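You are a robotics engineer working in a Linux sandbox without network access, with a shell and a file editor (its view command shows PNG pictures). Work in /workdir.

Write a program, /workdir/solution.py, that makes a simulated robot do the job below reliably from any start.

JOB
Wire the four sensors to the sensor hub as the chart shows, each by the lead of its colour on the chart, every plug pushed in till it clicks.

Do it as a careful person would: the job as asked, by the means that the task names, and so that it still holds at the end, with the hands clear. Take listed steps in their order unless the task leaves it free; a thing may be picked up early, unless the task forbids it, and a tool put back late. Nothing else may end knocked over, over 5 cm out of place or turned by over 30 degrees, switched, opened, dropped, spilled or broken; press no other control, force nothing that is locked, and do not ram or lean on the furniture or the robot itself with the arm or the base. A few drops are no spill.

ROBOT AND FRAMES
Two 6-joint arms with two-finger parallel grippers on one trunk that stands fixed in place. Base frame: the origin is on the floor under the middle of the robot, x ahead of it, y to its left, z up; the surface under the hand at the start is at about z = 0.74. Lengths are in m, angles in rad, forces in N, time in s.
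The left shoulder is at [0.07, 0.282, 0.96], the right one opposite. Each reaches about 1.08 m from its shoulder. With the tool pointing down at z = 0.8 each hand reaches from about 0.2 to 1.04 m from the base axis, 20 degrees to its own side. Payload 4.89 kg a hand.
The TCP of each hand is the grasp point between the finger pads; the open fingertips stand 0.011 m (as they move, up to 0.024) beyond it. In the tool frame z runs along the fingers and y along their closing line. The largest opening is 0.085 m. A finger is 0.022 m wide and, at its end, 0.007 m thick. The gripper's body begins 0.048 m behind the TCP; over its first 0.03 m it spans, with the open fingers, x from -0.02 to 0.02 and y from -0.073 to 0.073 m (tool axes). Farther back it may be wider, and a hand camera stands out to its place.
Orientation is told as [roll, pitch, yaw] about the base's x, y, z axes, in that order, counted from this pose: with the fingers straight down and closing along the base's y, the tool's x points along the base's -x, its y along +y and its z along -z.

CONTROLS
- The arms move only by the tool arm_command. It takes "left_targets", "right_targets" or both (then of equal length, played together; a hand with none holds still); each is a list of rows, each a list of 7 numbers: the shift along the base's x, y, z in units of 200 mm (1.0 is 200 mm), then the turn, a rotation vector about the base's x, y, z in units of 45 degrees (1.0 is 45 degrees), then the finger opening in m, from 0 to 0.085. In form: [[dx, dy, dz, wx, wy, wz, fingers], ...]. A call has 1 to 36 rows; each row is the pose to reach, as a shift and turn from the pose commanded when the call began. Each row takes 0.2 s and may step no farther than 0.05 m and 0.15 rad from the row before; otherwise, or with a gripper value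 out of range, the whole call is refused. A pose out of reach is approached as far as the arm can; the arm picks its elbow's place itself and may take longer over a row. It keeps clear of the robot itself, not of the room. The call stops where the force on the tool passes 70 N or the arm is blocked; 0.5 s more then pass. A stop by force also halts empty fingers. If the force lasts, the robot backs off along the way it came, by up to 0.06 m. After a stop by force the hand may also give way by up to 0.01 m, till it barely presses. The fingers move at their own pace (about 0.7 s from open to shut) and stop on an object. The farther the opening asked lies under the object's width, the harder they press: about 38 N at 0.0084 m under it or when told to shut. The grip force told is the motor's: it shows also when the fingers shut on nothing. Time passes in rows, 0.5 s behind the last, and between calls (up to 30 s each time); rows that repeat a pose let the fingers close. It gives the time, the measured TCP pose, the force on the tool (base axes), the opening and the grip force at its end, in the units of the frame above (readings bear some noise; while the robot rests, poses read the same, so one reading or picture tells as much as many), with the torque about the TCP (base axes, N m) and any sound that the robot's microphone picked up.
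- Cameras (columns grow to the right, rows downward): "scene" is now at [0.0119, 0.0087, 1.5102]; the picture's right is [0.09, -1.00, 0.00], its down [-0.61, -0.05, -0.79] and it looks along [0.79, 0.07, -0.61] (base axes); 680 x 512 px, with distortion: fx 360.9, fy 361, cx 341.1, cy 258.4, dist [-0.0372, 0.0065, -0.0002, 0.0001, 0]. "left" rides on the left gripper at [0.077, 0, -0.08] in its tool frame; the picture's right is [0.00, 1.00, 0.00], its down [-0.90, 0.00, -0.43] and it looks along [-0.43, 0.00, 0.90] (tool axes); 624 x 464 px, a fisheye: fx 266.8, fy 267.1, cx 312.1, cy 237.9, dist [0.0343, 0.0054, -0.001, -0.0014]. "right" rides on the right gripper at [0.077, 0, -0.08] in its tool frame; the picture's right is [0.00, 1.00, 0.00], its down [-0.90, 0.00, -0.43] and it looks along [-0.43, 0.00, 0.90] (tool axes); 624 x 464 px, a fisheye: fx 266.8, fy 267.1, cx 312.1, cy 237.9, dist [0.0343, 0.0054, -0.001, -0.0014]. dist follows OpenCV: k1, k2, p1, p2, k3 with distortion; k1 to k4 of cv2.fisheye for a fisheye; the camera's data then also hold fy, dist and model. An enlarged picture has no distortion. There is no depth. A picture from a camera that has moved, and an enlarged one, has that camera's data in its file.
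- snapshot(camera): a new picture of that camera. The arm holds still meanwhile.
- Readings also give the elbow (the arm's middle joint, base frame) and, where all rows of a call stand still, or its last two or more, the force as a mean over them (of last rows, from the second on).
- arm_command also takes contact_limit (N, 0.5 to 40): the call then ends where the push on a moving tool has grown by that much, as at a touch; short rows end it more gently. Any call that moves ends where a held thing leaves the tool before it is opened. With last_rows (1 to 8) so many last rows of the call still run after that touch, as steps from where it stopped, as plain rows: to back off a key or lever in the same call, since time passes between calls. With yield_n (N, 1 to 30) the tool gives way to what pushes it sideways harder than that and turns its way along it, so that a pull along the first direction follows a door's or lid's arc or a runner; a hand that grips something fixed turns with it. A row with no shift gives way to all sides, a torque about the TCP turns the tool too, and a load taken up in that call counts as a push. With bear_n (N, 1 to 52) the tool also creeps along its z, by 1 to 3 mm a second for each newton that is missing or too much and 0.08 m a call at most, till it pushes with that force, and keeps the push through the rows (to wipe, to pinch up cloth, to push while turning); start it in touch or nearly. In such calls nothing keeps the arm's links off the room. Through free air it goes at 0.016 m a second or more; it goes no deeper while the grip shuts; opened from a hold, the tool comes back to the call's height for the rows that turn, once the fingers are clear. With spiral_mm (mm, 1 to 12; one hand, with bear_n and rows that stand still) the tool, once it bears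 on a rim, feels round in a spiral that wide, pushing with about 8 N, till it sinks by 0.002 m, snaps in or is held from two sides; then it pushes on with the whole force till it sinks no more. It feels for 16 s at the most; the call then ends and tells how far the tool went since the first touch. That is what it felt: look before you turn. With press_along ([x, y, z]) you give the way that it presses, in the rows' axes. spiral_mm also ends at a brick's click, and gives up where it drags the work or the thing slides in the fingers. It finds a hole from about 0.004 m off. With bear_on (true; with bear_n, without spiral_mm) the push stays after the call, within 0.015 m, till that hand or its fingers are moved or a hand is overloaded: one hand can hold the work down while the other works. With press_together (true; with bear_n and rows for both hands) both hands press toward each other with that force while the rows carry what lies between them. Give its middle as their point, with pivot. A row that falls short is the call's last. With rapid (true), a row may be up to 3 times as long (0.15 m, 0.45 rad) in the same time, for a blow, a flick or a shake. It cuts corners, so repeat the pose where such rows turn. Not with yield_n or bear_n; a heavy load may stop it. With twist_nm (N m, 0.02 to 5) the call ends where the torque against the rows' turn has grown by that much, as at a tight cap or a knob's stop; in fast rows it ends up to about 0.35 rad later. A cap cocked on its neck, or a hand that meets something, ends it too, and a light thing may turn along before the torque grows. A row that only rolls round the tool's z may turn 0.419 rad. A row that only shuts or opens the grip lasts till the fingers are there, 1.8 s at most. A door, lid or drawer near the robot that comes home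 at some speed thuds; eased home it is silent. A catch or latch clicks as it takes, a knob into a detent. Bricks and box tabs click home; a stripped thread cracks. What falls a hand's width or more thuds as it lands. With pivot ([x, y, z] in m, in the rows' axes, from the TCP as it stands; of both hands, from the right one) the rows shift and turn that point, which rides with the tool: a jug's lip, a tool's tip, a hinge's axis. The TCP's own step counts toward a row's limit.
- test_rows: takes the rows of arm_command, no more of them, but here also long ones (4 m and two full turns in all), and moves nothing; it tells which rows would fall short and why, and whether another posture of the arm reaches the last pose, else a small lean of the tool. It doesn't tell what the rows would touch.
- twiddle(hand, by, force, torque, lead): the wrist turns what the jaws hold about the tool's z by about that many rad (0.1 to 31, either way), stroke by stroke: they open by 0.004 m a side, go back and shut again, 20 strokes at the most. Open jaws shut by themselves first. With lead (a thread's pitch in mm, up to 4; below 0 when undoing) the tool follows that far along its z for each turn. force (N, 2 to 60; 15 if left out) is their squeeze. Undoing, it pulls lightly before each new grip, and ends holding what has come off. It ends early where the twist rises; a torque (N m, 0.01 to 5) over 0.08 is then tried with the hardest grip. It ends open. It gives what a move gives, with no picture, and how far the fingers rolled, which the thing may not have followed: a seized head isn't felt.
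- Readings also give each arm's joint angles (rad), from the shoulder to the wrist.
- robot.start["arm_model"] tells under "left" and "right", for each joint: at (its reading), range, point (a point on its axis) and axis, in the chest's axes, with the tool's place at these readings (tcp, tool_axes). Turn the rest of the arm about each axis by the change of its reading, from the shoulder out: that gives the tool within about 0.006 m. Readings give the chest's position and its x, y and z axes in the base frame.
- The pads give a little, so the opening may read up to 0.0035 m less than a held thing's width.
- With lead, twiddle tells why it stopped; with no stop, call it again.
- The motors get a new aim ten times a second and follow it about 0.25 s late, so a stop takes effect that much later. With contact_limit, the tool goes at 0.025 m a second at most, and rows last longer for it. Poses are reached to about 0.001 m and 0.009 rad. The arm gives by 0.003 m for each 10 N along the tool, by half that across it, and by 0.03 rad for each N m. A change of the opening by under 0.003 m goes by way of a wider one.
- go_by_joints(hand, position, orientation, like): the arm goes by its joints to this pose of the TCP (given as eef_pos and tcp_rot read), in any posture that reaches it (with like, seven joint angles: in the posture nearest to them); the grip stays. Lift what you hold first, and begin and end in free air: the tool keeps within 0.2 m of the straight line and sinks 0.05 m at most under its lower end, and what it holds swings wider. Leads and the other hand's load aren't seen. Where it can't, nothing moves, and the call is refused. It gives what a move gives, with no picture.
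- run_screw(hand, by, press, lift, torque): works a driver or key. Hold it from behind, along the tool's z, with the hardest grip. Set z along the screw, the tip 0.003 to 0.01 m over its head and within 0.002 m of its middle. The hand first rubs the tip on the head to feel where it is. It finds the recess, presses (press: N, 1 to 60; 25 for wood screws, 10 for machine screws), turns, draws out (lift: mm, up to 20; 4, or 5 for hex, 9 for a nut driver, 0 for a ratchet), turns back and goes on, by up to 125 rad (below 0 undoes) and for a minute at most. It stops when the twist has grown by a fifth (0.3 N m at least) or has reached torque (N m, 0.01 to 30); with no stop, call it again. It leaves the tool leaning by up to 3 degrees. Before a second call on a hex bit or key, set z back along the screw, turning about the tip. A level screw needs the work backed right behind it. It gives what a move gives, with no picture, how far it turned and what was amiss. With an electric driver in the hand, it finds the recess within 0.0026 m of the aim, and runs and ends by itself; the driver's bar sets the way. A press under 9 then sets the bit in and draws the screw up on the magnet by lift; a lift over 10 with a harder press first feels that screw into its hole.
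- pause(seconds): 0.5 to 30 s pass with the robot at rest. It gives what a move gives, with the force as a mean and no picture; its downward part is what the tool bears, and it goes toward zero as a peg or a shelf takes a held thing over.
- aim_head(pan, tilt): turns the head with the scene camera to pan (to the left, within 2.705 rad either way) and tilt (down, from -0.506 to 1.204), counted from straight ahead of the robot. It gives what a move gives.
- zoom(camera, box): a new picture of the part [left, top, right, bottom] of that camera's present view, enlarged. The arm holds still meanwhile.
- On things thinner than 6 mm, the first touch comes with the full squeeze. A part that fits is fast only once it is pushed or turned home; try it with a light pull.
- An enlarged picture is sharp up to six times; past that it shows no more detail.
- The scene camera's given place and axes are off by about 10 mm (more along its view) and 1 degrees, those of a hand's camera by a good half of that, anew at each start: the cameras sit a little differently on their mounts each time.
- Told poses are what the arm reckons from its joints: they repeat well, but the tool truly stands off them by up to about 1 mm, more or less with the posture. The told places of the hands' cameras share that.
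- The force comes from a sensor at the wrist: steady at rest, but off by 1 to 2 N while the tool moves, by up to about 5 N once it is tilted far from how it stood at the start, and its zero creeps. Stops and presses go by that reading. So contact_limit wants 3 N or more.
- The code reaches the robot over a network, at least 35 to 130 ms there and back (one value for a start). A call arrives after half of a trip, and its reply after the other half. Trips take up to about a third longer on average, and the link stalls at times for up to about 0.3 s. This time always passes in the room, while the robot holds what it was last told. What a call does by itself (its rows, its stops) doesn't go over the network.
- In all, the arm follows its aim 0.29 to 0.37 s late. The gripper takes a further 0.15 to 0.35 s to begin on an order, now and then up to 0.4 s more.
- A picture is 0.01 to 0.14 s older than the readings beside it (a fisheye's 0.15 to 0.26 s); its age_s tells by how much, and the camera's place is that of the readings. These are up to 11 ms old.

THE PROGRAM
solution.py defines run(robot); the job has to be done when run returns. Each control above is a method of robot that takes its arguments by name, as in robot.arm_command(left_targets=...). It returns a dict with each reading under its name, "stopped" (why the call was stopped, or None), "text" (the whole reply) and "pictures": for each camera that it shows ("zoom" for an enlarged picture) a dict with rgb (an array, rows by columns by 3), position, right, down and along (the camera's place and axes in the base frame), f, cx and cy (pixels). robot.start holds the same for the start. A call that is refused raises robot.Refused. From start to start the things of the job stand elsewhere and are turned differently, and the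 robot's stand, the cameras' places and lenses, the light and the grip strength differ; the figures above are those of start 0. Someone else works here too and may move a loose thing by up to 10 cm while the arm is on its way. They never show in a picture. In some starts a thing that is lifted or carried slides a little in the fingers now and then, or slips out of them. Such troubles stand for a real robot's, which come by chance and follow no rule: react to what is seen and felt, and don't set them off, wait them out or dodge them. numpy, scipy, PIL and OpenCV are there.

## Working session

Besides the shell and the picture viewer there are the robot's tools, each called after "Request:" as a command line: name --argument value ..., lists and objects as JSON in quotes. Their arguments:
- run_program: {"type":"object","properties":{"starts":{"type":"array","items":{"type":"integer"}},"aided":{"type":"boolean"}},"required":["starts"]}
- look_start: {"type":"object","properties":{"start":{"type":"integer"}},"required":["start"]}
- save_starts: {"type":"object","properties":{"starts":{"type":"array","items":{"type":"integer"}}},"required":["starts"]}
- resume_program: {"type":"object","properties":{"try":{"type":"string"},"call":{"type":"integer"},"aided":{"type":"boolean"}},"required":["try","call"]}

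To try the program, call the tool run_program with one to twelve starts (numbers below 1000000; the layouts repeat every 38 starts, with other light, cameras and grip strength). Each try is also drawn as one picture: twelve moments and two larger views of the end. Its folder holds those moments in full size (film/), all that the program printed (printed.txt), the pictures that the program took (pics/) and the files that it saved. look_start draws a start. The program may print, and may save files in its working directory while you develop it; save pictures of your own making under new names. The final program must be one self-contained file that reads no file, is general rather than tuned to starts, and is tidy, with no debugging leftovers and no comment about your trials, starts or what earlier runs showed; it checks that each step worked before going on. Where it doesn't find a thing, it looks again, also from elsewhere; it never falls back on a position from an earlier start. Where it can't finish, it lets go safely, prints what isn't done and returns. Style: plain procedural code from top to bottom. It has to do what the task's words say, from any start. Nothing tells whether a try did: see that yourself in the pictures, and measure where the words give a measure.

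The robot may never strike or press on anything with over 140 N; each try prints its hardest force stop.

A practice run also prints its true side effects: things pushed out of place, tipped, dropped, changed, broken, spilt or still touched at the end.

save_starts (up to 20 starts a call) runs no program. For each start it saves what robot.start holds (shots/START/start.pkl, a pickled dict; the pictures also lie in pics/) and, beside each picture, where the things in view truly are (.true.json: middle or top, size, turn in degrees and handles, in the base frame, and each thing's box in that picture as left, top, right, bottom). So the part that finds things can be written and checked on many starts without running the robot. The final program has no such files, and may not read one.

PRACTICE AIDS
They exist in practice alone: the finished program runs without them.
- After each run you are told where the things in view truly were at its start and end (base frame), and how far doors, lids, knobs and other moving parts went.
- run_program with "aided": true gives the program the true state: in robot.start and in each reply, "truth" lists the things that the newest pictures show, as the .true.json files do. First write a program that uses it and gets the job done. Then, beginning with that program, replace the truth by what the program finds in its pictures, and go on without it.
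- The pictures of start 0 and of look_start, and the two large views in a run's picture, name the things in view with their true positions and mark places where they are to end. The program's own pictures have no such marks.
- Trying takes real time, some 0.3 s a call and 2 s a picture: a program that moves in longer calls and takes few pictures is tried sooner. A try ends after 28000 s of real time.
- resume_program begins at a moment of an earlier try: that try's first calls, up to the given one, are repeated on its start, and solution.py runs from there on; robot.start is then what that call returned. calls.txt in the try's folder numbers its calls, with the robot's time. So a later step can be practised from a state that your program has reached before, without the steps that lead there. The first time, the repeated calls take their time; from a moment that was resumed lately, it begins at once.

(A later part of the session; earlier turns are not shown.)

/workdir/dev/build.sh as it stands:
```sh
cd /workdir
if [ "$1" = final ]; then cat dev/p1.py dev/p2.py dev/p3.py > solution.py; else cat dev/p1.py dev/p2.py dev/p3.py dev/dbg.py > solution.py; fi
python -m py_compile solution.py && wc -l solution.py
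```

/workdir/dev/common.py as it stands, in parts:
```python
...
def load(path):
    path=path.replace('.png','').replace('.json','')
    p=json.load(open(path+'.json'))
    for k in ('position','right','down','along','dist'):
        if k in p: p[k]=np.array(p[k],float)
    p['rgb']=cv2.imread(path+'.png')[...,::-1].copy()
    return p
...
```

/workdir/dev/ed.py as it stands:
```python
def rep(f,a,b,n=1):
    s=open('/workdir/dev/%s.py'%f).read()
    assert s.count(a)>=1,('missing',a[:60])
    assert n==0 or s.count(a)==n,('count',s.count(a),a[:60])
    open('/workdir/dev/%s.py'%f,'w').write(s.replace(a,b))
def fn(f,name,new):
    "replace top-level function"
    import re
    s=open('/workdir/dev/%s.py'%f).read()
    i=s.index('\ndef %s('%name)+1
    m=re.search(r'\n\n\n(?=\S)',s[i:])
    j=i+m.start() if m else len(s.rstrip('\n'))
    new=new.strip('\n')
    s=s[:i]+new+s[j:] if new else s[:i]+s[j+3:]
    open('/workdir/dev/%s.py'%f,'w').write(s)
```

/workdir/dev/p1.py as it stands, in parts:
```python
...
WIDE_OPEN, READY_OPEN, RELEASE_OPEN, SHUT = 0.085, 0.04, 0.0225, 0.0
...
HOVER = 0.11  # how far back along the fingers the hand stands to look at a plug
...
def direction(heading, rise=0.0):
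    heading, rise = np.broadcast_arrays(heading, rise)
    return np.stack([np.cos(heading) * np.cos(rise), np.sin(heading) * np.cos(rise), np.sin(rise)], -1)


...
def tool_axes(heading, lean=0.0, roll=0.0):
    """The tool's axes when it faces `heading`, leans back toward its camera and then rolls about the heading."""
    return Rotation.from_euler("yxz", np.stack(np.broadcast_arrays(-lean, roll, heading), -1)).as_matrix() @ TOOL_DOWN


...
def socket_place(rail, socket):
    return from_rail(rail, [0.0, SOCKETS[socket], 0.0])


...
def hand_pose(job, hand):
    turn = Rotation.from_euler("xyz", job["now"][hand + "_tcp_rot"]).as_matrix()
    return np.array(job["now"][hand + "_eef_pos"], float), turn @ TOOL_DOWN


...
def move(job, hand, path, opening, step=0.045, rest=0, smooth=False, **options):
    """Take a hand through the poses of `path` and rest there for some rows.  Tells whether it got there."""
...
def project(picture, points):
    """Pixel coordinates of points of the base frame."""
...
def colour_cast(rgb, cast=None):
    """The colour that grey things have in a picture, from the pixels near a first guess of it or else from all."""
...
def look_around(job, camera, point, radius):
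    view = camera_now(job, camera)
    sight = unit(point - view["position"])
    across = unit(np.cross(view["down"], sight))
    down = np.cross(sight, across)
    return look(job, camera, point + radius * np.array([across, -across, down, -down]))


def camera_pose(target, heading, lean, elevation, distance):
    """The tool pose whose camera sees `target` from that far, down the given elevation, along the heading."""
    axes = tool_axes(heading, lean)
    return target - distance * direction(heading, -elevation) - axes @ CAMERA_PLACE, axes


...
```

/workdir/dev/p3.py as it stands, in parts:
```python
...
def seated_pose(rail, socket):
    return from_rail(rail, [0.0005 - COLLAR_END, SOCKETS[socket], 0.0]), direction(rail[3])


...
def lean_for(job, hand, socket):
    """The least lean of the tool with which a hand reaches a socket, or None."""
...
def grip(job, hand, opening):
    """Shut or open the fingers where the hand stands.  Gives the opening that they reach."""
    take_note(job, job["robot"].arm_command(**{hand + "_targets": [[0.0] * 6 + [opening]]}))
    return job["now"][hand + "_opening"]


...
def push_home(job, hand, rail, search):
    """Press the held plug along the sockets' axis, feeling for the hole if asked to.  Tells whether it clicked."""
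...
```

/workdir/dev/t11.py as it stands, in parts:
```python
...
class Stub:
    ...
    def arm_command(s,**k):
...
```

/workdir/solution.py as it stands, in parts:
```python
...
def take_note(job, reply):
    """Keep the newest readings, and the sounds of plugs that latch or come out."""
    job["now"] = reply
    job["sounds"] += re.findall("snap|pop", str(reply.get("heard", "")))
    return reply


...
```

View /workdir/runs/043_start2016/film.png

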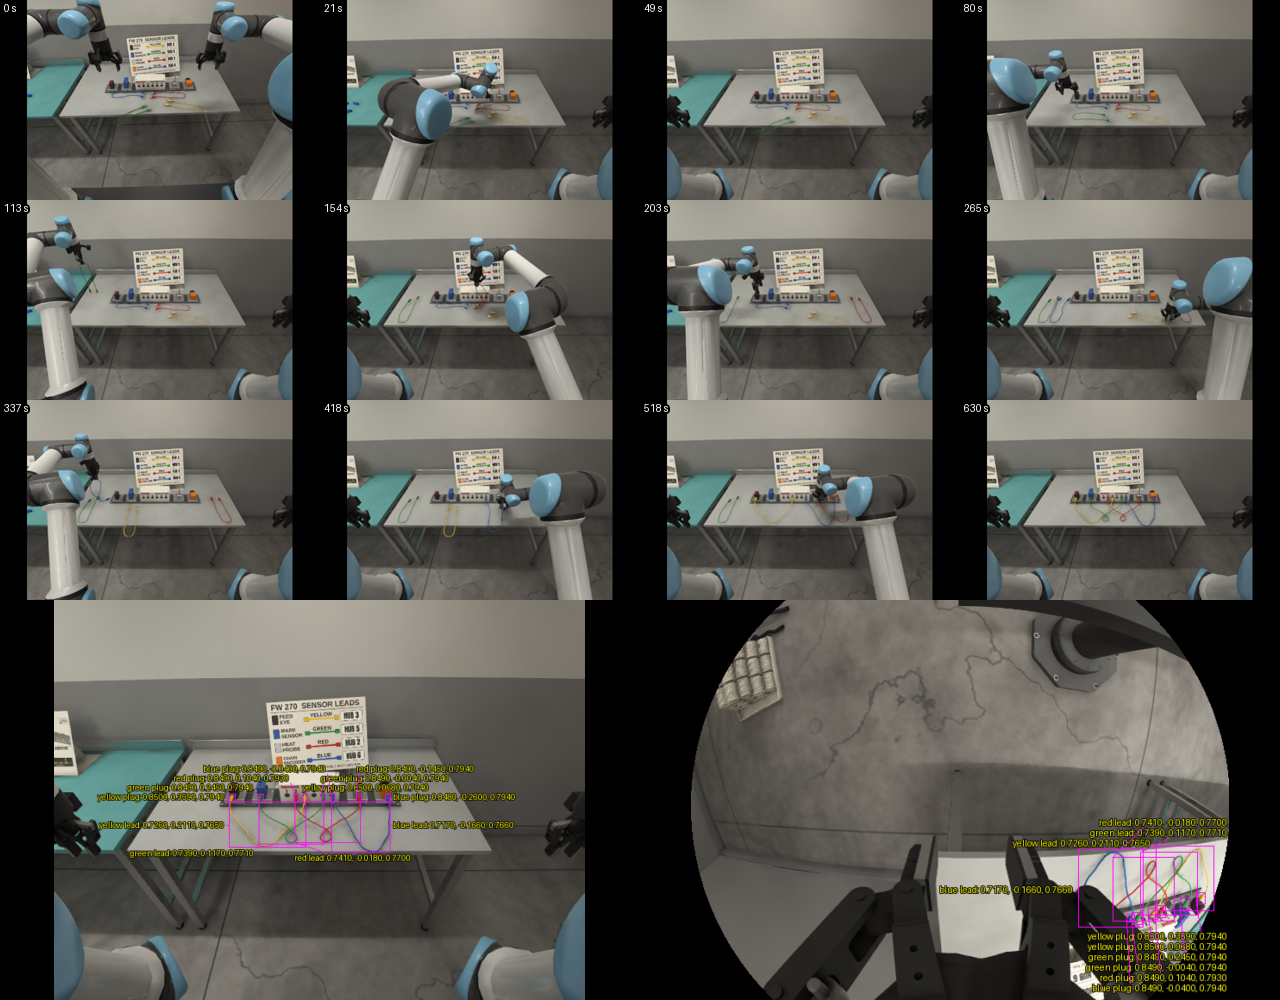

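```bash
cd /workdir && ls dev old | head -120; cat dev/dbg.py | head -150
```

```text
dev:
ba.py
build.sh
col.py
common.py
dbg.py
dbg1.py
e1.py
e2.py
e3.py
ed.py
inj.py
land.py
lg.sh
lib0.py
light.py
mkx.py
moved.py
mx.sh
p1.py
p2.py
p3.py
prof.py
res.py
res2.py
sharp.py
sq.py
sv.py
t1.py
t10.py
t11.py
t12.py
t2.py
t3.py
t4.py
t5.py
t6.py
t7.py
t8.py
t9.py
tri.py
x1.py
x2.py
x3.py
x4.py
x5.py
x6.py

old:
dbg_010.py
dbg_014.py
p1_010.py
p1_014.py
p1_023.py
p1_028.py
p1_035.py
p1_036.py
p2_010.py
p2_014.py
p2_028.py
p2_035.py
p2_036.py
p3_010.py
p3_014.py
p3_023.py
p3_028.py
p3_035.py
p3_036.py
solution_036_final.py
solution_043_final.py


# ======================= development only
import pickle, time, traceback
np.set_printoptions(precision=1, suppress=True, linewidth=220)
_F = open('log.txt', 'w')
_J = {}
_print = print
def LOG(*a):
    j = _J.get('job')
    _print('%6.1f' % (j['now']['time_s'] if j else 0), *a, file=_F, flush=True)
def _r(p):
    return to_rail(_J['job']['rail']['scene'], p) * 1000
def _pl(p):
    return '%s %s h%.0f r%.0f' % (p['colour'], _r(p['middle']).round(), np.degrees(heading_of(p['axis'])), np.degrees(np.arcsin(p['axis'][2])))
def _g(g):
    if 'axes' not in g: return 'none'
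    e = np.degrees(Rotation.from_matrix(g['axes'] @ TOOL_DOWN).as_euler('yxz'))
    return '%s c%.2f t%.0f w%.0f lean%.0f roll%.0f h%.0f' % ('PROPER' if g['proper'] else 'move', g['cost'], g['length'] * 1000, g['opening'] * 1000, -e[0], e[1], e[2])
def _st(h):
    n = _J['job']['now']
    return 'tcp %s F %s op %.1f' % (_r(n[h + '_eef_pos']), np.array(n[h + '_wrist_force']), n[h + '_opening'] * 1000)
def _wrap(name, after):
    f = globals()[name]
    def g(*a, **k):
        if a and isinstance(a[0], dict) and 'robot' in a[0]: _J['job'] = a[0]
        r = f(*a, **k)
        try: after(r, *a, **k)
        except Exception: LOG('logerr', traceback.format_exc())
        return r
    globals()[name] = g
_N = {'pic': 0, 'steps': 0, 'moves': 0, 'carries': 0, 'pushes': 0, 'bad': []}
def _note(r, job, reply):
    if reply.get('heard'): LOG('   heard', reply['heard'])
    if reply.get('stopped') and 'as much as was asked' not in reply['stopped']: LOG('   STOP', reply['stopped'][:150]); _N['bad'].append('stop@%.0f' % reply['time_s'])
    if 'out of reach' in reply.get('text', ''): LOG('   REACH', reply['text'].split('out of reach')[1][30:150]); _N['bad'].append('reach@%.0f' % reply['time_s'])
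    if 'thud' in str(reply.get('heard')): _N['bad'].append('thud@%.0f' % reply['time_s'])
    if 'pop' in str(reply.get('heard')): _N['bad'].append('pop@%.0f' % reply['time_s'])
_wrap('take_note', _note)
_wrap('move', lambda r, job, *a, **k: r or 'contact_limit' in k or (_N['bad'].append('move@%.0f' % job['now']['time_s'])))
_wrap('find_rail_and_chart', lambda r, job: LOG('chart', r))
_wrap('calibrate_hand', lambda r, job, h: LOG('cal', h, r, job['rail'][h] * 1000, job['fix'][h] * 1000))
def _sv(leads, job):
    _N['steps'] += 1
    r = [p for l in leads.values() for p in l['plugs']]
    LOG('under', {c: l['under'] for c, l in leads.items() if l['under']}, 'piled', [c for c, l in leads.items() if l['piled']])
    LOG('SURVEY', _N['steps'], 'seated', len(job['seated']), '|', '; '.join(_pl(p) for p in r))
    pickle.dump({k: job[k] for k in ('rail', 'fix', 'cast', 'wiring', 'seated', 'setbacks', 'laid', 'carries')}, open('job%02d.pkl' % _N['steps'], 'wb'))
    rail = job['rail']['scene']
    G = grid(from_rail(rail, [0, 0, -0.05]), -rail_axes(rail)[:, 1], -rail_axes(rail)[:, 0], np.arange(-0.67, 0.67, 0.001), np.arange(-0.09, 0.35, 0.001))
    a, b, c = [sample(p, p['rgb'], G)[..., ::-1] for p in job['views']]
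    im = np.ascontiguousarray(np.hstack([a[:, :460], b[:, 460:880], c[:, 880:]]))
    for p in r:
        q, e = [tuple(int(v) for v in (670 - _r(x)[1], 90 - _r(x)[0])) for x in (p['middle'], p['middle'] + 0.04 * p['axis'])]
        cv2.line(im, q, e, (255, 255, 255), 1)
    cv2.imwrite('sv%02d.jpg' % _N['steps'], im)
_wrap('survey', _sv)
_wrap('choose_plug', lambda r, job, *a: LOG(' choose', r and (_pl(r[0]), r[1], r[2])))
_wrap('choose_carry', lambda r, job, *a: r and LOG(' carry', r[0]['colour'], 'to %.2f' % r[1]))
def _cg(r, job, rail, pic, lead, plugs, middle):
    _J['close'] = bool(plugs)
    if plugs:
        LOG('  cable', _r(middle).round(), r and (_r(r[0]['bend']).round(), _r(r[0]['point']).round(), _g(r[0]), 'off %.0f' % (r[0]['offset'] * 1000)))
        cv2.imwrite('cl%02d.jpg' % _N['steps'], pic['rgb'][::-1, ::-1, ::-1])
_wrap('cable_grasps', _cg)
_wrap('choose_lane', lambda r, job, h, l, g, *a: _J.get('close') and LOG('  lane', h, '%.2f' % r[0], r[1] and (_r(r[1][-1][0][-1][0]).round(), 'tilt %.1f' % np.arccos(min(1, -r[1][2][0][-1][1][2, 2])))))
def _cl(r, job, h, *a):
    _N['carries'] += 1; LOG(' carried', r, h)
    if not r: _N['bad'].append('carry@%.0f' % job['now']['time_s'])
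_wrap('carry_lead', _cl)
_wrap('draw_in', lambda *a: _N['bad'].append('draw'))
_wrap('haul_up', lambda *a: _N['bad'].append('haul'))
_wrap('press_again', lambda r, job, s: (LOG(' pressed again', s), _N['bad'].append('again')))
_wrap('search_for_plugs', lambda r, *a: _N['bad'].append('search%d' % len(r)))
def _lc(r, job, *a):
    LOG(' close', r and (_pl(r[0]), _g(r[2])))
    if r is None: _N['bad'].append('unseen@%.0f' % job['now']['time_s'])
    else: cv2.imwrite('cl%02d.jpg' % _N['steps'], r[0]['picture']['rgb'][::-1, ::-1, ::-1])
_wrap('look_closely', _lc)
def _tk(r, job, h, g):
    LOG(' take', r, 'short %.1f' % ((g['position'] - hand_pose(job, h)[0]) @ g['axes'][:, 2] * 1000), _st(h))
    if not r: _N['bad'].append('take@%.0f' % job['now']['time_s'])
_wrap('take', _tk)
def _fp(r, pic, colour, m, a, *x, **k):
    LOG('   fit q%.2f' % r[2], (r[0] - m) * 1000)
_wrap('fit_plug', _fp)
def _mh(r, job, h, colour, held, *a):
    f = lambda q: q and '%s lean %.1f' % (q[0] * 1000, np.degrees(np.arctan2(q[1][2], -q[1][0])))
    LOG('  held', f(held), '->', f(r[1]))
    _N['pic'] += 1; cv2.imwrite('hd%02d_%d.jpg' % (_N['steps'], _N['pic']), r[0]['rgb'][::-1, ::-1, ::-1])
    if 'truth' in job['now']:
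        T = job['robot'].snapshot(camera=h)['truth']; p, ax = hand_pose(job, h)
        t = min([t for t in T if 'plug' in t['name']], key=lambda t: np.linalg.norm(np.array(t['centre']) - p))
        est = r[1] and (r[1][0] + 0.0037 * r[1][1]) * 1000
        LOG('  truth centre', (np.array(t['centre']) - p) @ ax * 1000, 'tilt', t['tilt'], 'est', est)
_wrap('measure_held', _mh)
def _fc(r, pic, rail, middle, radius, reach):
    if _N['steps']: LOG('  ring', r is not None and (on_plane(pic, r, middle, direction(rail[3])) - middle) * 1000)
_wrap('find_circle', _fc)
def _ph(r, job, h, *a, **k):
    _N['pushes'] += 1; LOG('  push', r, k, _st(h))
    if not r and len(job['seated']) < 8: _N['bad'].append('push@%.0f' % job['now']['time_s'])
_wrap('push_home', _ph)
def _pi(r, job, h, *a):
    LOG(' plug_in', r, _st(h))
    if not r: _N['bad'].append(('fail@%.0f' if holds(job, h) else 'slip@%.0f') % job['now']['time_s'])
_wrap('plug_in', _pi)
def _ld(r, job, h, pose, *a):
    _N['moves'] += 1; LOG(' laid at', _r(pose[0]))
_wrap('lay_down', _ld)
_run = run
def run(robot):
    globals()['print'] = LOG
    try: _run(robot)
    except Exception:
        LOG(traceback.format_exc()); _N['bad'].append(traceback.format_exc()[-400:])
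    j = _J['job']
    _print('seated', len(j['seated']), 'steps', _N['steps'] - 1, 'carries', _N['carries'], 'moves', _N['moves'], 'pushes', _N['pushes'], 't %.0f' % j['now']['time_s'], *_N['bad'])
```

```bash
cd /workdir && sed -n 130,216p runs/043_start2016/calls.txt | tr '\n' ';' | cut -c1-3000; ls runs | tail -30; grep -rh "pop" runs/*/log.txt 2>/dev/null | head -20
```

```text
130 358.8 s arm_command;131 365.9 s arm_command;132 371.2 s arm_command;133 372.5 s arm_command;134 374.4 s arm_command;135 378.8 s arm_command;136 378.9 s zoom;137 379.1 s zoom;138 379.2 s zoom;139 384.7 s arm_command;140 384.8 s zoom;141 387.8 s arm_command;142 389.9 s arm_command;143 390.8 s arm_command;144 392.1 s arm_command;145 394.7 s arm_command;146 396.7 s arm_command;147 396.9 s zoom;148 398.5 s arm_command;149 400.6 s arm_command;150 402.8 s arm_command;151 404.6 s arm_command;152 408.7 s arm_command;153 408.8 s zoom;154 409.0 s zoom;155 409.2 s zoom;156 414.4 s arm_command;157 414.6 s zoom;158 417.6 s arm_command;159 419.6 s arm_command;160 420.5 s arm_command;161 421.8 s arm_command;162 424.5 s arm_command;163 426.4 s arm_command;164 426.5 s zoom;165 428.2 s arm_command;166 430.3 s arm_command;167 432.0 s arm_command;168 433.9 s arm_command;169 437.2 s arm_command;170 437.3 s zoom;171 437.5 s zoom;172 437.7 s zoom;173 443.2 s arm_command;174 443.3 s zoom;175 446.3 s arm_command;176 448.4 s arm_command;177 449.4 s arm_command;178 450.9 s arm_command;179 453.8 s arm_command;180 455.6 s arm_command;181 455.8 s zoom;182 457.5 s arm_command;183 459.6 s arm_command;184 461.3 s arm_command;185 463.2 s arm_command;186 466.3 s arm_command;187 466.4 s zoom;188 466.6 s zoom;189 466.8 s zoom;190 471.8 s arm_command;191 471.9 s zoom;192 475.1 s arm_command;193 477.1 s arm_command;194 478.0 s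 arm_command;195 479.5 s arm_command;196 482.4 s arm_command;197 484.3 s arm_command;198 484.4 s zoom;199 486.1 s arm_command;200 488.2 s arm_command;201 490.3 s arm_command;202 492.2 s arm_command;203 496.1 s arm_command;204 496.2 s zoom;205 496.4 s zoom;206 496.6 s zoom;207 502.4 s arm_command;208 502.4 s zoom;209 506.1 s arm_command;210 508.2 s arm_command;211 509.1 s arm_command;212 510.6 s arm_command;213 514.6 s arm_command;214 516.5 s arm_command;215 516.6 s zoom;216 518.4 s arm_command;
037_start3004
037_start3005
037_start3006
037_start3007
038_start3000
039_start3000
040_start3000
041_start3000
042_start3010
042_start3011
042_start3012
042_start3013
042_start3014
042_start3015
042_start3016
042_start3017
042_start3018
042_start3019
043_start2012
043_start2013
043_start2014
043_start2015
043_start2016
043_start2017
043_start2018
043_start2019
043_start2020
043_start2021
043_start2022
043_start2023
 372.3    heard pop
 602.9    heard pop
```

```bash
cd /workdir && cat dev/p1.py dev/p2.py dev/p3.py > solution.py && cat >> solution.py <<'E'


def run(robot):
    first = robot.pause(seconds=0.5)
    views = {c: robot.snapshot(camera=c)["pictures"][c] for c in ("scene", "left", "right")}
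    robot.start["pictures"] = views
    job = {"robot": robot, "now": first, "sounds": [], "rail": {}, "seated": set(), "setbacks": [], "laid": {},
           "carries": [], "given up": set(), "fix": {camera: np.zeros(6) for camera in views},
           "cast": {camera: colour_cast(view["rgb"], colour_cast(view["rgb"])) for camera, view in views.items()}}
    def show(tag):
        T = robot.snapshot(camera="scene")["truth"]
        print(tag, [(t["name"][:1], np.round(t["centre"], 5).tolist(), t.get("tilt")) for t in T if "plug" in t["name"] and t["centre"][1] < -0.1])
    show("start")
    rail = np.array([0.8645, 0.05, 0.794, 0.0])
    T = [t for t in robot.snapshot(camera="scene")["truth"] if "plug" in t["name"]]
    print(T)
    rail[0] = np.median([t["centre"][0] for t in T]) + 0.0185 - 0.0037
    job["rail"] = {"right": rail, "left": rail}
    hand, socket = "right", "chain encoder"
    for s in ("chain encoder", "heat probe"):
        target = socket_place(rail, s)
        move(job, hand, [camera_pose(target, 0.0, 0.1, 1.4, 0.2)], WIDE_OPEN, rest=2)
        p = look_around(job, hand, target - [0.01, 0, 0], 0.035)
        cv2.imwrite("top_%s.png" % s[:4], p["rgb"][::-1, ::-1, ::-1])
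    axes = tool_axes(rail[3], lean_for(job, hand, socket))
    position = seated_pose(rail, socket)[0] - 0.002 * direction(rail[3]) - 0.018 * axes[:, 2]
    print(move(job, hand, [(position - gap * axes[:, 2], axes) for gap in (HOVER, 0.02)], RELEASE_OPEN, step=0.025, rest=1))
    print(move(job, hand, [(position, axes)], RELEASE_OPEN, step=0.004, contact_limit=3.5))
    print(grip(job, hand, SHUT), job["now"].get("heard"))
    show("gripped")
    print("clicked again:", push_home(job, hand, rail, search=False), job["now"].get("heard"), job["now"]["right_wrist_force"])
    show("pushed")
    for k in range(14):
        p, a = hand_pose(job, hand)
        move(job, hand, [(p - [0.0008, 0, 0], a)], SHUT, rest=2)
        print(k, np.round(hand_pose(job, hand)[0], 4), job["now"]["right_wrist_force"], job["now"].get("heard"))
        show("   ")
E
python -m py_compile solution.py
```

```text
(no output)
```

Request:
resume_program --try "043_start2016" --call 272 --aided true

```text
start 2016: the program ran to its end; ended at 666 s after 44 calls; force stops 0; side effects: sl blue a is still touched; picture: runs/044_start2016/film.png
truly, at the start (base frame, m): yellow lead middle [0.679, -0.224, 0.743]; yellow plug middle [0.699, -0.07, 0.748], turned 3.0 degrees; yellow plug middle [0.739, -0.098, 0.748], turned -16.0 degrees; green lead middle [0.619, 0.206, 0.722]; green plug middle [0.654, 0.059, 0.748], turned -156.0 degrees; green plug middle [0.691, 0.094, 0.748], turned -151.0 degrees; red lead middle [0.806, -0.116, 0.743]; red plug middle [0.784, 0.035, 0.748], turned -175.0 degrees; red plug middle [0.831, 0.024, 0.748], turned 7.0 degrees; blue lead middle [0.827, 0.248, 0.743]; blue plug middle [0.789, 0.11, 0.748], turned 153.0 degrees; blue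 plug middle [0.837, 0.103, 0.748], turned -26.0 degrees
truly, at the end (base frame, m): yellow lead middle [0.726, 0.211, 0.765]; yellow plug middle [0.85, 0.359, 0.794], turned -99.0 degrees; yellow plug middle [0.85, 0.068, 0.794], turned 97.0 degrees; green lead middle [0.739, 0.117, 0.771]; green plug middle [0.849, 0.245, 0.794], turned -64.0 degrees; green plug middle [0.849, -0.004, 0.794], turned 59.0 degrees; red lead middle [0.741, -0.018, 0.77]; red plug middle [0.849, -0.145, 0.794], turned -115.0 degrees; red plug middle [0.849, 0.104, 0.793], turned 94.0 degrees; blue lead middle [0.716, -0.167, 0.765]; blue plug middle [0.847, -0.26, 0.794], turned -65.0 degrees; blue plug middle [0.849, -0.04, 0.794], turned 77.0 degrees; wiring chart middle [1.107, 0.013, 0.903], turned -81.0 degrees
 0.794], 'size': [0.016, 0.015, 0.05], 'yaw': -115.0, 'tilt': 88, 'foot_top_z': [0.784, 0.803]}, {'name': 'red plug', 'centre': [0.849, 0.104, 0.793], 'size': [0.016, 0.015, 0.05], 'yaw': 94.0, 'tilt': 89, 'foot_top_z': [0.783, 0.804]}, {'name': 'blue plug', 'centre': [0.848, -0.26, 0.794], 'size': [0.016, 0.015, 0.05], 'yaw': -59.0, 'tilt': 88, 'foot_top_z': [0.784, 0.803]}, {'name': 'blue plug', 'centre': [0.849, -0.04, 0.794], 'size': [0.016, 0.015, 0.05], 'yaw': 76.0, 'tilt': 88, 'foot_top_z': [0.784, 0.803]}]
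True
True
0.0155 None
gripped [('r', [0.849, -0.145, 0.794], 88), ('b', [0.848, -0.26, 0.794], 88)]
clicked again: False None [-22.0, -3.8, 2.9]
pushed [('r', [0.849, -0.145, 0.794], 88), ('b', [0.849, -0.26, 0.794], 87)]
0 [ 0.8407 -0.2603  0.8118] [-19.0, -3.2, 2.0] None
    [('r', [0.849, -0.145, 0.794], 88), ('b', [0.849, -0.26, 0.794], 87)]
1 [ 0.8406 -0.2602  0.8117] [-16.0, -4.9, 1.4] None
    [('r', [0.849, -0.145, 0.794], 88), ('b', [0.849, -0.26, 0.794], 88)]
2 [ 0.8406 -0.2603  0.8116] [-12.5, -2.8, 0.8] None
    [('r', [0.849, -0.145, 0.794], 88), ('b', [0.849, -0.26, 0.794], 88)]
3 [ 0.8406 -0.2603  0.8116] [-9.2, -4.8, 0.2] None
    [('r', [0.849, -0.145, 0.794], 88), ('b', [0.849, -0.26, 0.794], 88)]
4 [ 0.8406 -0.2602  0.8116] [-9.1, -4.6, 0.0] None
    [('r', [0.849, -0.145, 0.794], 88), ('b', [0.849, -0.26, 0.794], 88)]
5 [ 0.8405 -0.2603  0.8115] [-5.3, -1.9, -0.5] None
    [('r', [0.849, -0.145, 0.794], 88), ('b', [0.849, -0.26, 0.794], 88)]
6 [ 0.8405 -0.2603  0.8114] [-2.0, -3.5, -0.6] None
    [('r', [0.849, -0.145, 0.794], 88), ('b', [0.849, -0.26, 0.794], 88)]
7 [ 0.8404 -0.2604  0.8114] [1.6, -1.5, -0.8] None
    [('r', [0.849, -0.145, 0.794], 88), ('b', [0.849, -0.26, 0.794], 88)]
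8 [ 0.8404 -0.2604  0.8114] [1.6, -1.4, -0.6] None
    [('r', [0.849, -0.145, 0.794], 88), ('b', [0.849, -0.26, 0.794], 88)]
9 [ 0.8404 -0.2603  0.8113] [4.6, -3.2, -0.3] None
    [('r', [0.849, -0.145, 0.794], 88), ('b', [0.849, -0.26, 0.794], 88)]
10 [ 0.8404 -0.2602  0.8113] [7.3, -3.0, 0.0] None
    [('r', [0.849, -0.145, 0.794], 88), ('b', [0.849, -0.26, 0.794], 89)]
11 [ 0.8391 -0.2602  0.8115] [7.5, -2.9, -0.4] None
    [('r', [0.849, -0.145, 0.794], 88), ('b', [0.848, -0.26, 0.794], 89)]
12 [ 0.8391 -0.2602  0.8115] [7.5, -3.1, -0.6] None
    [('r', [0.849, -0.145, 0.794], 88), ('b', [0.848, -0.26, 0.794], 89)]
13 [ 0.8378 -0.2603  0.8115] [7.8, -3.0, -0.4] None
    [('r', [0.849, -0.145, 0.794], 88), ('b', [0.847, -0.26, 0.794], 89)]
```

```bash
cd /workdir && cat dev/p1.py dev/p2.py dev/p3.py > /tmp/base.py && python - <<'E'
import json,glob,cv2,numpy as np,sys
sys.path.insert(0,'/tmp')
import base as S
d='runs/043_start2016/pics/'
fs=sorted(glob.glob(d+'*_zoom.json'))
j=json.load(open(fs[-1])); print(j.keys())
out=[]
for f in fs:
    j=json.load(open(f))
    pos=np.array(j['position'])
    if pos[2]<1.4: continue
    p={k:(np.array(v) if isinstance(v,list) else v) for k,v in j.items()}
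    px=S.project(p,np.array([0.85,-0.26,0.794]))
    im=cv2.imread(f[:-4]+'png')
    n=int(f.split('/')[-1][:3])
    if n>150 and 80<px[0]<im.shape[1]-200 and 0<px[1]<im.shape[0]:
        x,y=int(px[0]),int(px[1])
        c=cv2.resize(im[max(y-45,0):y+45,x-40:x+40],None,fx=3,fy=3,interpolation=cv2.INTER_CUBIC)
        cv2.putText(c,str(n),(5,20),0,0.6,(0,255,255),2)
        out.append(c); print(n,px,im.shape,j['f'])
out=[cv2.resize(c,(240,270)) for c in out]
while len(out)%5: out.append(out[0]*0)
cv2.imwrite('v/a.png',np.vstack([np.hstack(out[i:i+5]) for i in range(0,len(out),5)]))
E
```

```text
dict_keys(['position', 'right', 'down', 'along', 'f', 'cx', 'cy', 'age_s'])
171 [152.16621635 108.4891223 ] (513, 680, 3) 1125.4
189 [152.16621635 108.4891223 ] (513, 680, 3) 1125.4
207 [152.16621635 108.4891223 ] (513, 680, 3) 1125.4
226 [152.06393214 108.48909219] (513, 680, 3) 1125.4
244 [152.18656431 108.41484393] (513, 680, 3) 1125.4
262 [152.16621635 108.4891223 ] (513, 680, 3) 1125.4
280 [152.16621635 108.4891223 ] (513, 680, 3) 1125.4
298 [152.06393214 108.48909219] (513, 680, 3) 1125.4
317 [152.16621635 108.4891223 ] (513, 680, 3) 1125.4
```

View /workdir/v/a.png

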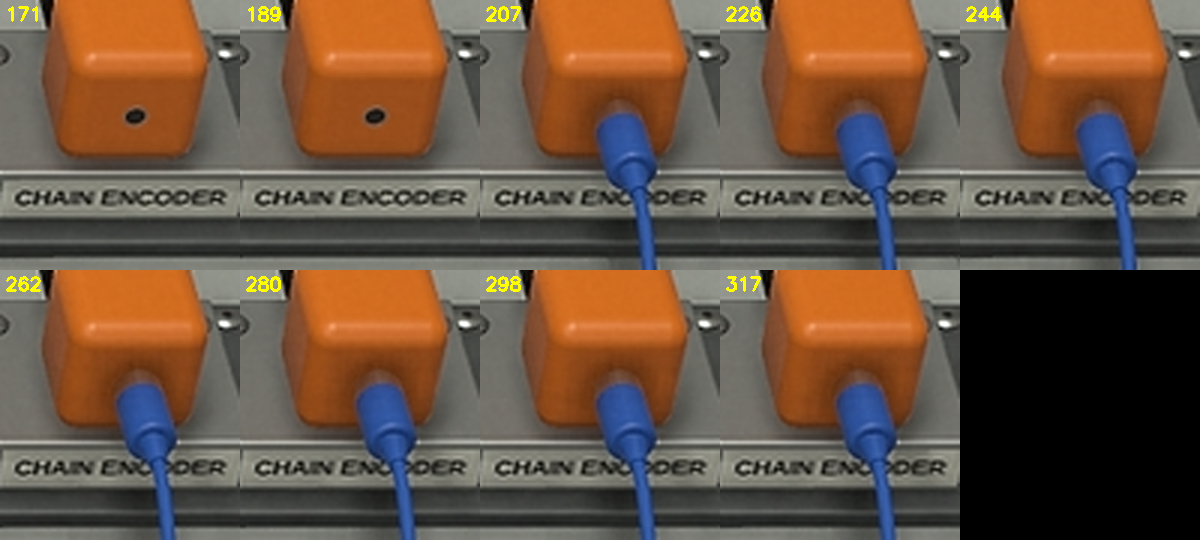

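```bash
cd /workdir && cat dev/p1.py dev/p2.py dev/p3.py > solution.py && cat >> solution.py <<'E'


def run(robot):
    job = {"robot": robot, "now": robot.start, "sounds": []}
    hand = "right"
    rail = np.array([0.8645, 0.05, 0.794, 0.0])
    def show(tag):
        T = robot.snapshot(camera="right")["truth"]
        n = job["now"]
        print(tag, np.round(hand_pose(job, hand)[0], 4), n["right_wrist_force"], n.get("heard"), n["right_opening"],
              [(t["centre"], t.get("tilt")) for t in T if "blue plug" in t["name"] and t["centre"][1] < -0.1])
    show("start")
    print(push_home(job, hand, rail, False), job["now"]["text"][:300])
    show("pushed")
    grip(job, hand, RELEASE_OPEN)
    show("opened")
    grip(job, hand, SHUT)
    show("shut")
    print(push_home(job, hand, rail, False))
    show("pushed")
    p, a = hand_pose(job, hand)
    for k in range(9):
        move(job, hand, [(p - [0.002 + 0.001 * k, 0, 0], a)], SHUT, rest=2)
        show(k)
E
python -m py_compile solution.py
```

```text
(no output)
```

Request:
resume_program --try "043_start2016" --call 165 --aided true

```text
start 2016: the program ran to its end; ended at 449 s after 27 calls; force stops 0; side effects: sl blue a is still touched; picture: runs/045_start2016/film.png
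truly, at the start (base frame, m): yellow lead middle [0.679, -0.224, 0.743]; yellow plug middle [0.699, -0.07, 0.748], turned 3.0 degrees; yellow plug middle [0.739, -0.098, 0.748], turned -16.0 degrees; green lead middle [0.619, 0.206, 0.722]; green plug middle [0.654, 0.059, 0.748], turned -156.0 degrees; green plug middle [0.691, 0.094, 0.748], turned -151.0 degrees; red lead middle [0.806, -0.116, 0.743]; red plug middle [0.784, 0.035, 0.748], turned -175.0 degrees; red plug middle [0.831, 0.024, 0.748], turned 7.0 degrees; blue lead middle [0.827, 0.248, 0.743]; blue plug middle [0.789, 0.11, 0.748], turned 153.0 degrees; blue plug middle [0.837, 0.103, 0.748], turned -26.0 degrees
truly, at the end (base frame, m): yellow lead middle [0.647, 0.217, 0.74]; yellow plug middle [0.802, 0.256, 0.748], turned -88.0 degrees; yellow plug middle [0.783, 0.189, 0.748], turned 95.0 degrees; green lead middle [0.755, 0.578, 0.743]; green plug middle [0.918, 0.547, 0.748], turned -92.0 degrees; green plug middle [0.881, 0.605, 0.748], turned 78.0 degrees; red lead middle [0.755, -0.471, 0.743]; red plug middle [0.904, -0.428, 0.748], turned -84.0 degrees; red plug middle [0.896, -0.493, 0.748], turned 101.0 degrees; blue lead middle [0.712, -0.166, 0.767]; blue plug middle [0.84, -0.26, 0.794], turned -50.0 degrees; blue plug middle [0.849, -0.04, 0.794], turned 75.0 degrees; wiring chart middle [1.107, 0.013, 0.903], turned -81.0 degrees
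start [ 0.8282 -0.2599  0.8126] [-1.4, -0.5, -0.1] None 0.0151 [([0.835, -0.259, 0.794], 87)]
True time_s: 430.4
left_eef_pos: [0.3993, 0.5398, 1.03]
left_tcp_rot: [0.002, 0.0, -0.002]
left_wrist_force: [-0.2, 0.3, 0.2]
left_mean force: [-0.42, 0.22, 0.35]
left_moment: [-0.03, -0.04, 0.0]
left_opening: 0.0407
left_finger_force: 0.1
left_joint angles: [-0.719, -0.356, 0.0, 2.15, 1.794, 1.573, -0.7
pushed [ 0.8417 -0.2607  0.8134] [-10.5, -3.5, 1.3] snap 0.0151 [([0.849, -0.26, 0.794], 87)]
opened [ 0.8419 -0.2607  0.8134] [-1.2, -1.0, 0.2] None 0.022 [([0.849, -0.26, 0.794], 87)]
shut [ 0.8419 -0.2607  0.8134] [-1.6, -1.1, 0.5] None 0.0151 [([0.849, -0.26, 0.794], 87)]
False
pushed [ 0.8429 -0.2605  0.8134] [-21.0, -2.6, 4.0] None 0.0151 [([0.849, -0.26, 0.794], 87)]
0 [ 0.8428 -0.2605  0.8133] [-14.4, -2.2, 1.9] None 0.0151 [([0.849, -0.26, 0.794], 87)]
1 [ 0.8428 -0.2607  0.8132] [-4.6, -1.1, 0.8] None 0.0151 [([0.849, -0.261, 0.794], 87)]
2 [ 0.8426 -0.2605  0.8131] [4.7, -0.1, 0.2] None 0.0151 [([0.849, -0.26, 0.794], 88)]
3 [ 0.8366 -0.2606  0.8137] [2.0, -0.6, 0.0] None 0.0151 [([0.843, -0.26, 0.794], 87)]
4 [ 0.8365 -0.2609  0.8136] [2.1, -1.7, -0.3] None 0.0151 [([0.843, -0.261, 0.794], 87)]
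5 [ 0.8364 -0.2605  0.8136] [2.3, -2.2, -0.2] None 0.0151 [([0.843, -0.26, 0.794], 87)]
6 [ 0.8342 -0.2602  0.8134] [-0.7, -3.2, 1.7] pop 0.0151 [([0.841, -0.26, 0.794], 87)]
7 [ 0.833  -0.2603  0.8125] [-0.6, -0.3, 0.2] None 0.0151 [([0.84, -0.26, 0.793], 87)]
8 [ 0.8331 -0.2603  0.8135] [-0.7, -1.0, 0.1] None 0.0151 [([0.84, -0.26, 0.794], 87)]
```

```bash
cd /workdir && grep -h " push True" runs/03[0-7]*/log.txt runs/042*/log.txt | python -c "
import sys,re,numpy as np
F=[];X=[]
for l in sys.stdin:
    m=re.search(r'tcp \[(.*?)\] F \[(.*?)\]',l)
    F.append([float(v) for v in m.group(2).split()]); X.append([float(v) for v in m.group(1).split()])
F=np.array(F); print(len(F)); print(np.percentile(F[:,0],[0,1,5,25,50,75,95,99,100])); print(np.histogram(F[:,0],bins=np.arange(-26,2,2)))
print(np.percentile(np.abs(F[:,1]),[50,95,100]),np.percentile(np.abs(F[:,2]),[50,95,100]))
"; grep -h -B3 -A3 " push True" runs/042_start3010/log.txt | head -40
```

```text
239
[-23.9   -23.    -22.4   -20.5   -19.3   -16.95  -10.48   -9.838  -9.5  ]
(array([ 0, 18, 58, 79, 36, 10, 10, 23,  5,  0,  0,  0,  0]), array([-26, -24, -22, -20, -18, -16, -14, -12, -10,  -8,  -6,  -4,  -2,
         0]))
[2.1 5.1 6.5] [3.5 5.6 7.3]
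 438.5   held [-0.4 -0.  20.6] lean 11.8 -> [-1.6 -1.7 20.3] lean 10.1
 438.5   ring [ 0.   0.1 -0.3]
 442.6    heard snap
 442.6   push True {'search': False} tcp [ -22.6 -309.1   19.3] F [-12.1   0.1   1. ] op 15.2
 442.6  plug_in True tcp [ -22.6 -309.1   19.3] F [-12.1   0.1   1. ] op 15.2
 449.1 under {} piled []
 449.1 SURVEY 10 seated 1 | red [-167. -580.  -46.] h2 r0; red [-189. -502.  -46.] h17 r0; yellow [-85. 139. -46.] h8 r0; yellow [-64. 206. -46.] h0 r0; green [ 22. 536. -46.] h-7 r0; green [ 39. 472. -46.] h-2 r0; blue [ -88. -174.  -46.] h10 r0
--
 466.0   held [-0.3 -0.  20.7] lean 11.4 -> [-1.4 -1.5 20.5] lean 10.0
 466.0   ring [ 0.   0.1 -0.5]
 469.8    heard snap
 469.8   push True {'search': False} tcp [-22.9 -89.3  19.2] F [-20.   -2.7   3.4] op 15.2
 469.8  plug_in True tcp [-22.9 -89.3  19.2] F [-20.   -2.7   3.4] op 15.2
 477.0 under {} piled []
 477.0 SURVEY 11 seated 2 | red [-167. -580.  -46.] h2 r0; red [-189. -502.  -46.] h17 r0; yellow [-85. 139. -46.] h8 r0; yellow [-63. 205. -46.] h0 r0; green [ 22. 536. -46.] h-7 r0; green [ 39. 472. -46.] h-2 r0
--
 494.6   held [-0.   0.  19.5] lean 11.6 -> [-0.6 -0.2 18.9] lean 9.3
 494.6   ring [ 0.  -0.1 -0.1]
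 498.7    heard snap
 498.7   push True {'search': False} tcp [-22.3 311.   19.6] F [-16.7   0.3   2.8] op 15.2
 498.7  plug_in True tcp [-22.3 311.   19.6] F [-16.7   0.3   2.8] op 15.2
 505.4 under {} piled []
 505.4 SURVEY 12 seated 3 | red [-189. -502.  -46.] h17 r0; red [-167. -580.  -46.] h2 r0; yellow [-81. 139. -46.] h-17 r0; green [ 22. 537. -46.] h-5 r0; green [ 39. 473. -46.] h-2 r0
--
 523.4   held [-0.5 -0.  19.2] lean 11.5 -> [-1.8  0.  18.5] lean 10.6
 523.4   ring [ 0.  -0.2  0. ]
 527.3    heard snap
 527.3   push True {'search': False} tcp [-24.   18.6  19.1] F [-17.    2.8   3.7] op 15.2
 527.3  plug_in True tcp [-24.   18.6  19.1] F [-17.    2.8   3.7] op 15.2
 535.7 under {} piled []
 535.7 SURVEY 13 seated 4 | red [-189. -502.  -46.] h17 r0; red [-167. -580.  -46.] h2 r0; green [ 22. 536. -46.] h-7 r0; green [ 39. 473. -46.] h-2 r0
--
 582.5   held [-0.3 -0.  20.6] lean 11.1 -> [-1.7 -1.7 20.6] lean 10.5
 582.5   ring [ 0.   0.1 -0.1]
 586.3    heard snap
 586.3   push True {'search': False} tcp [ -23.2 -194.2   19.4] F [-17.4  -1.5   4.8] op 15.9
 586.3  plug_in True tcp [ -23.2 -194.2   19.4] F [-17.4  -1.5   4.8] op 15.9
 593.1 under {'blue': ['red']} piled []
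 593.1 SURVEY 15 seated 5 | red [-211. -547.  -46.] h-70 r0; green [ 22. 537. -46.] h-5 r0; green [ 39. 473. -46.] h-2 r0
--
```

```bash
cd /workdir && python - <<'E'
import sys
sys.path.insert(0,'dev')
from ed import fn
fn('p3','push_home','''def push_home(job, hand, rail, search):
    """Press the held plug along the sockets' axis, feeling for the hole if asked to.  Tells whether it clicked.

    The click comes a little before the end of the plug's way, so a second press brings it right up to its stop."""
    before = len(job["sounds"])
    for options in ({"spiral_mm": 5.0} if search else {}, {}):
        take_note(job, job["robot"].arm_command(**{hand + "_targets": [[0.0] * 6 + [SHUT]] * 7}, bear_n=22.0,
                                                press_along=direction(rail[3]).tolist(), **options))
    return job["sounds"][before:][-1:] == ["snap"]
''')
E
sh dev/build.sh final && diff old/solution_043_final.py solution.py; cp solution.py old/solution_046_final.py
```

```text
1457 solution.py
1231c1231,1233
<     """Press the held plug along the sockets' axis, feeling for the hole if asked to.  Tells whether it clicked."""
---
>     """Press the held plug along the sockets' axis, feeling for the hole if asked to.  Tells whether it clicked.
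> 
>     The click comes a little before the end of the plug's way, so a second press brings it right up to its stop."""
1233,1235c1235,1237
<     options = {"spiral_mm": 5.0} if search else {}
<     take_note(job, job["robot"].arm_command(**{hand + "_targets": [[0.0] * 6 + [SHUT]] * 7}, bear_n=22.0,
<                                             press_along=direction(rail[3]).tolist(), **options))
---
>     for options in ({"spiral_mm": 5.0} if search else {}, {}):
>         take_note(job, job["robot"].arm_command(**{hand + "_targets": [[0.0] * 6 + [SHUT]] * 7}, bear_n=22.0,
>                                                 press_along=direction(rail[3]).tolist(), **options))
```

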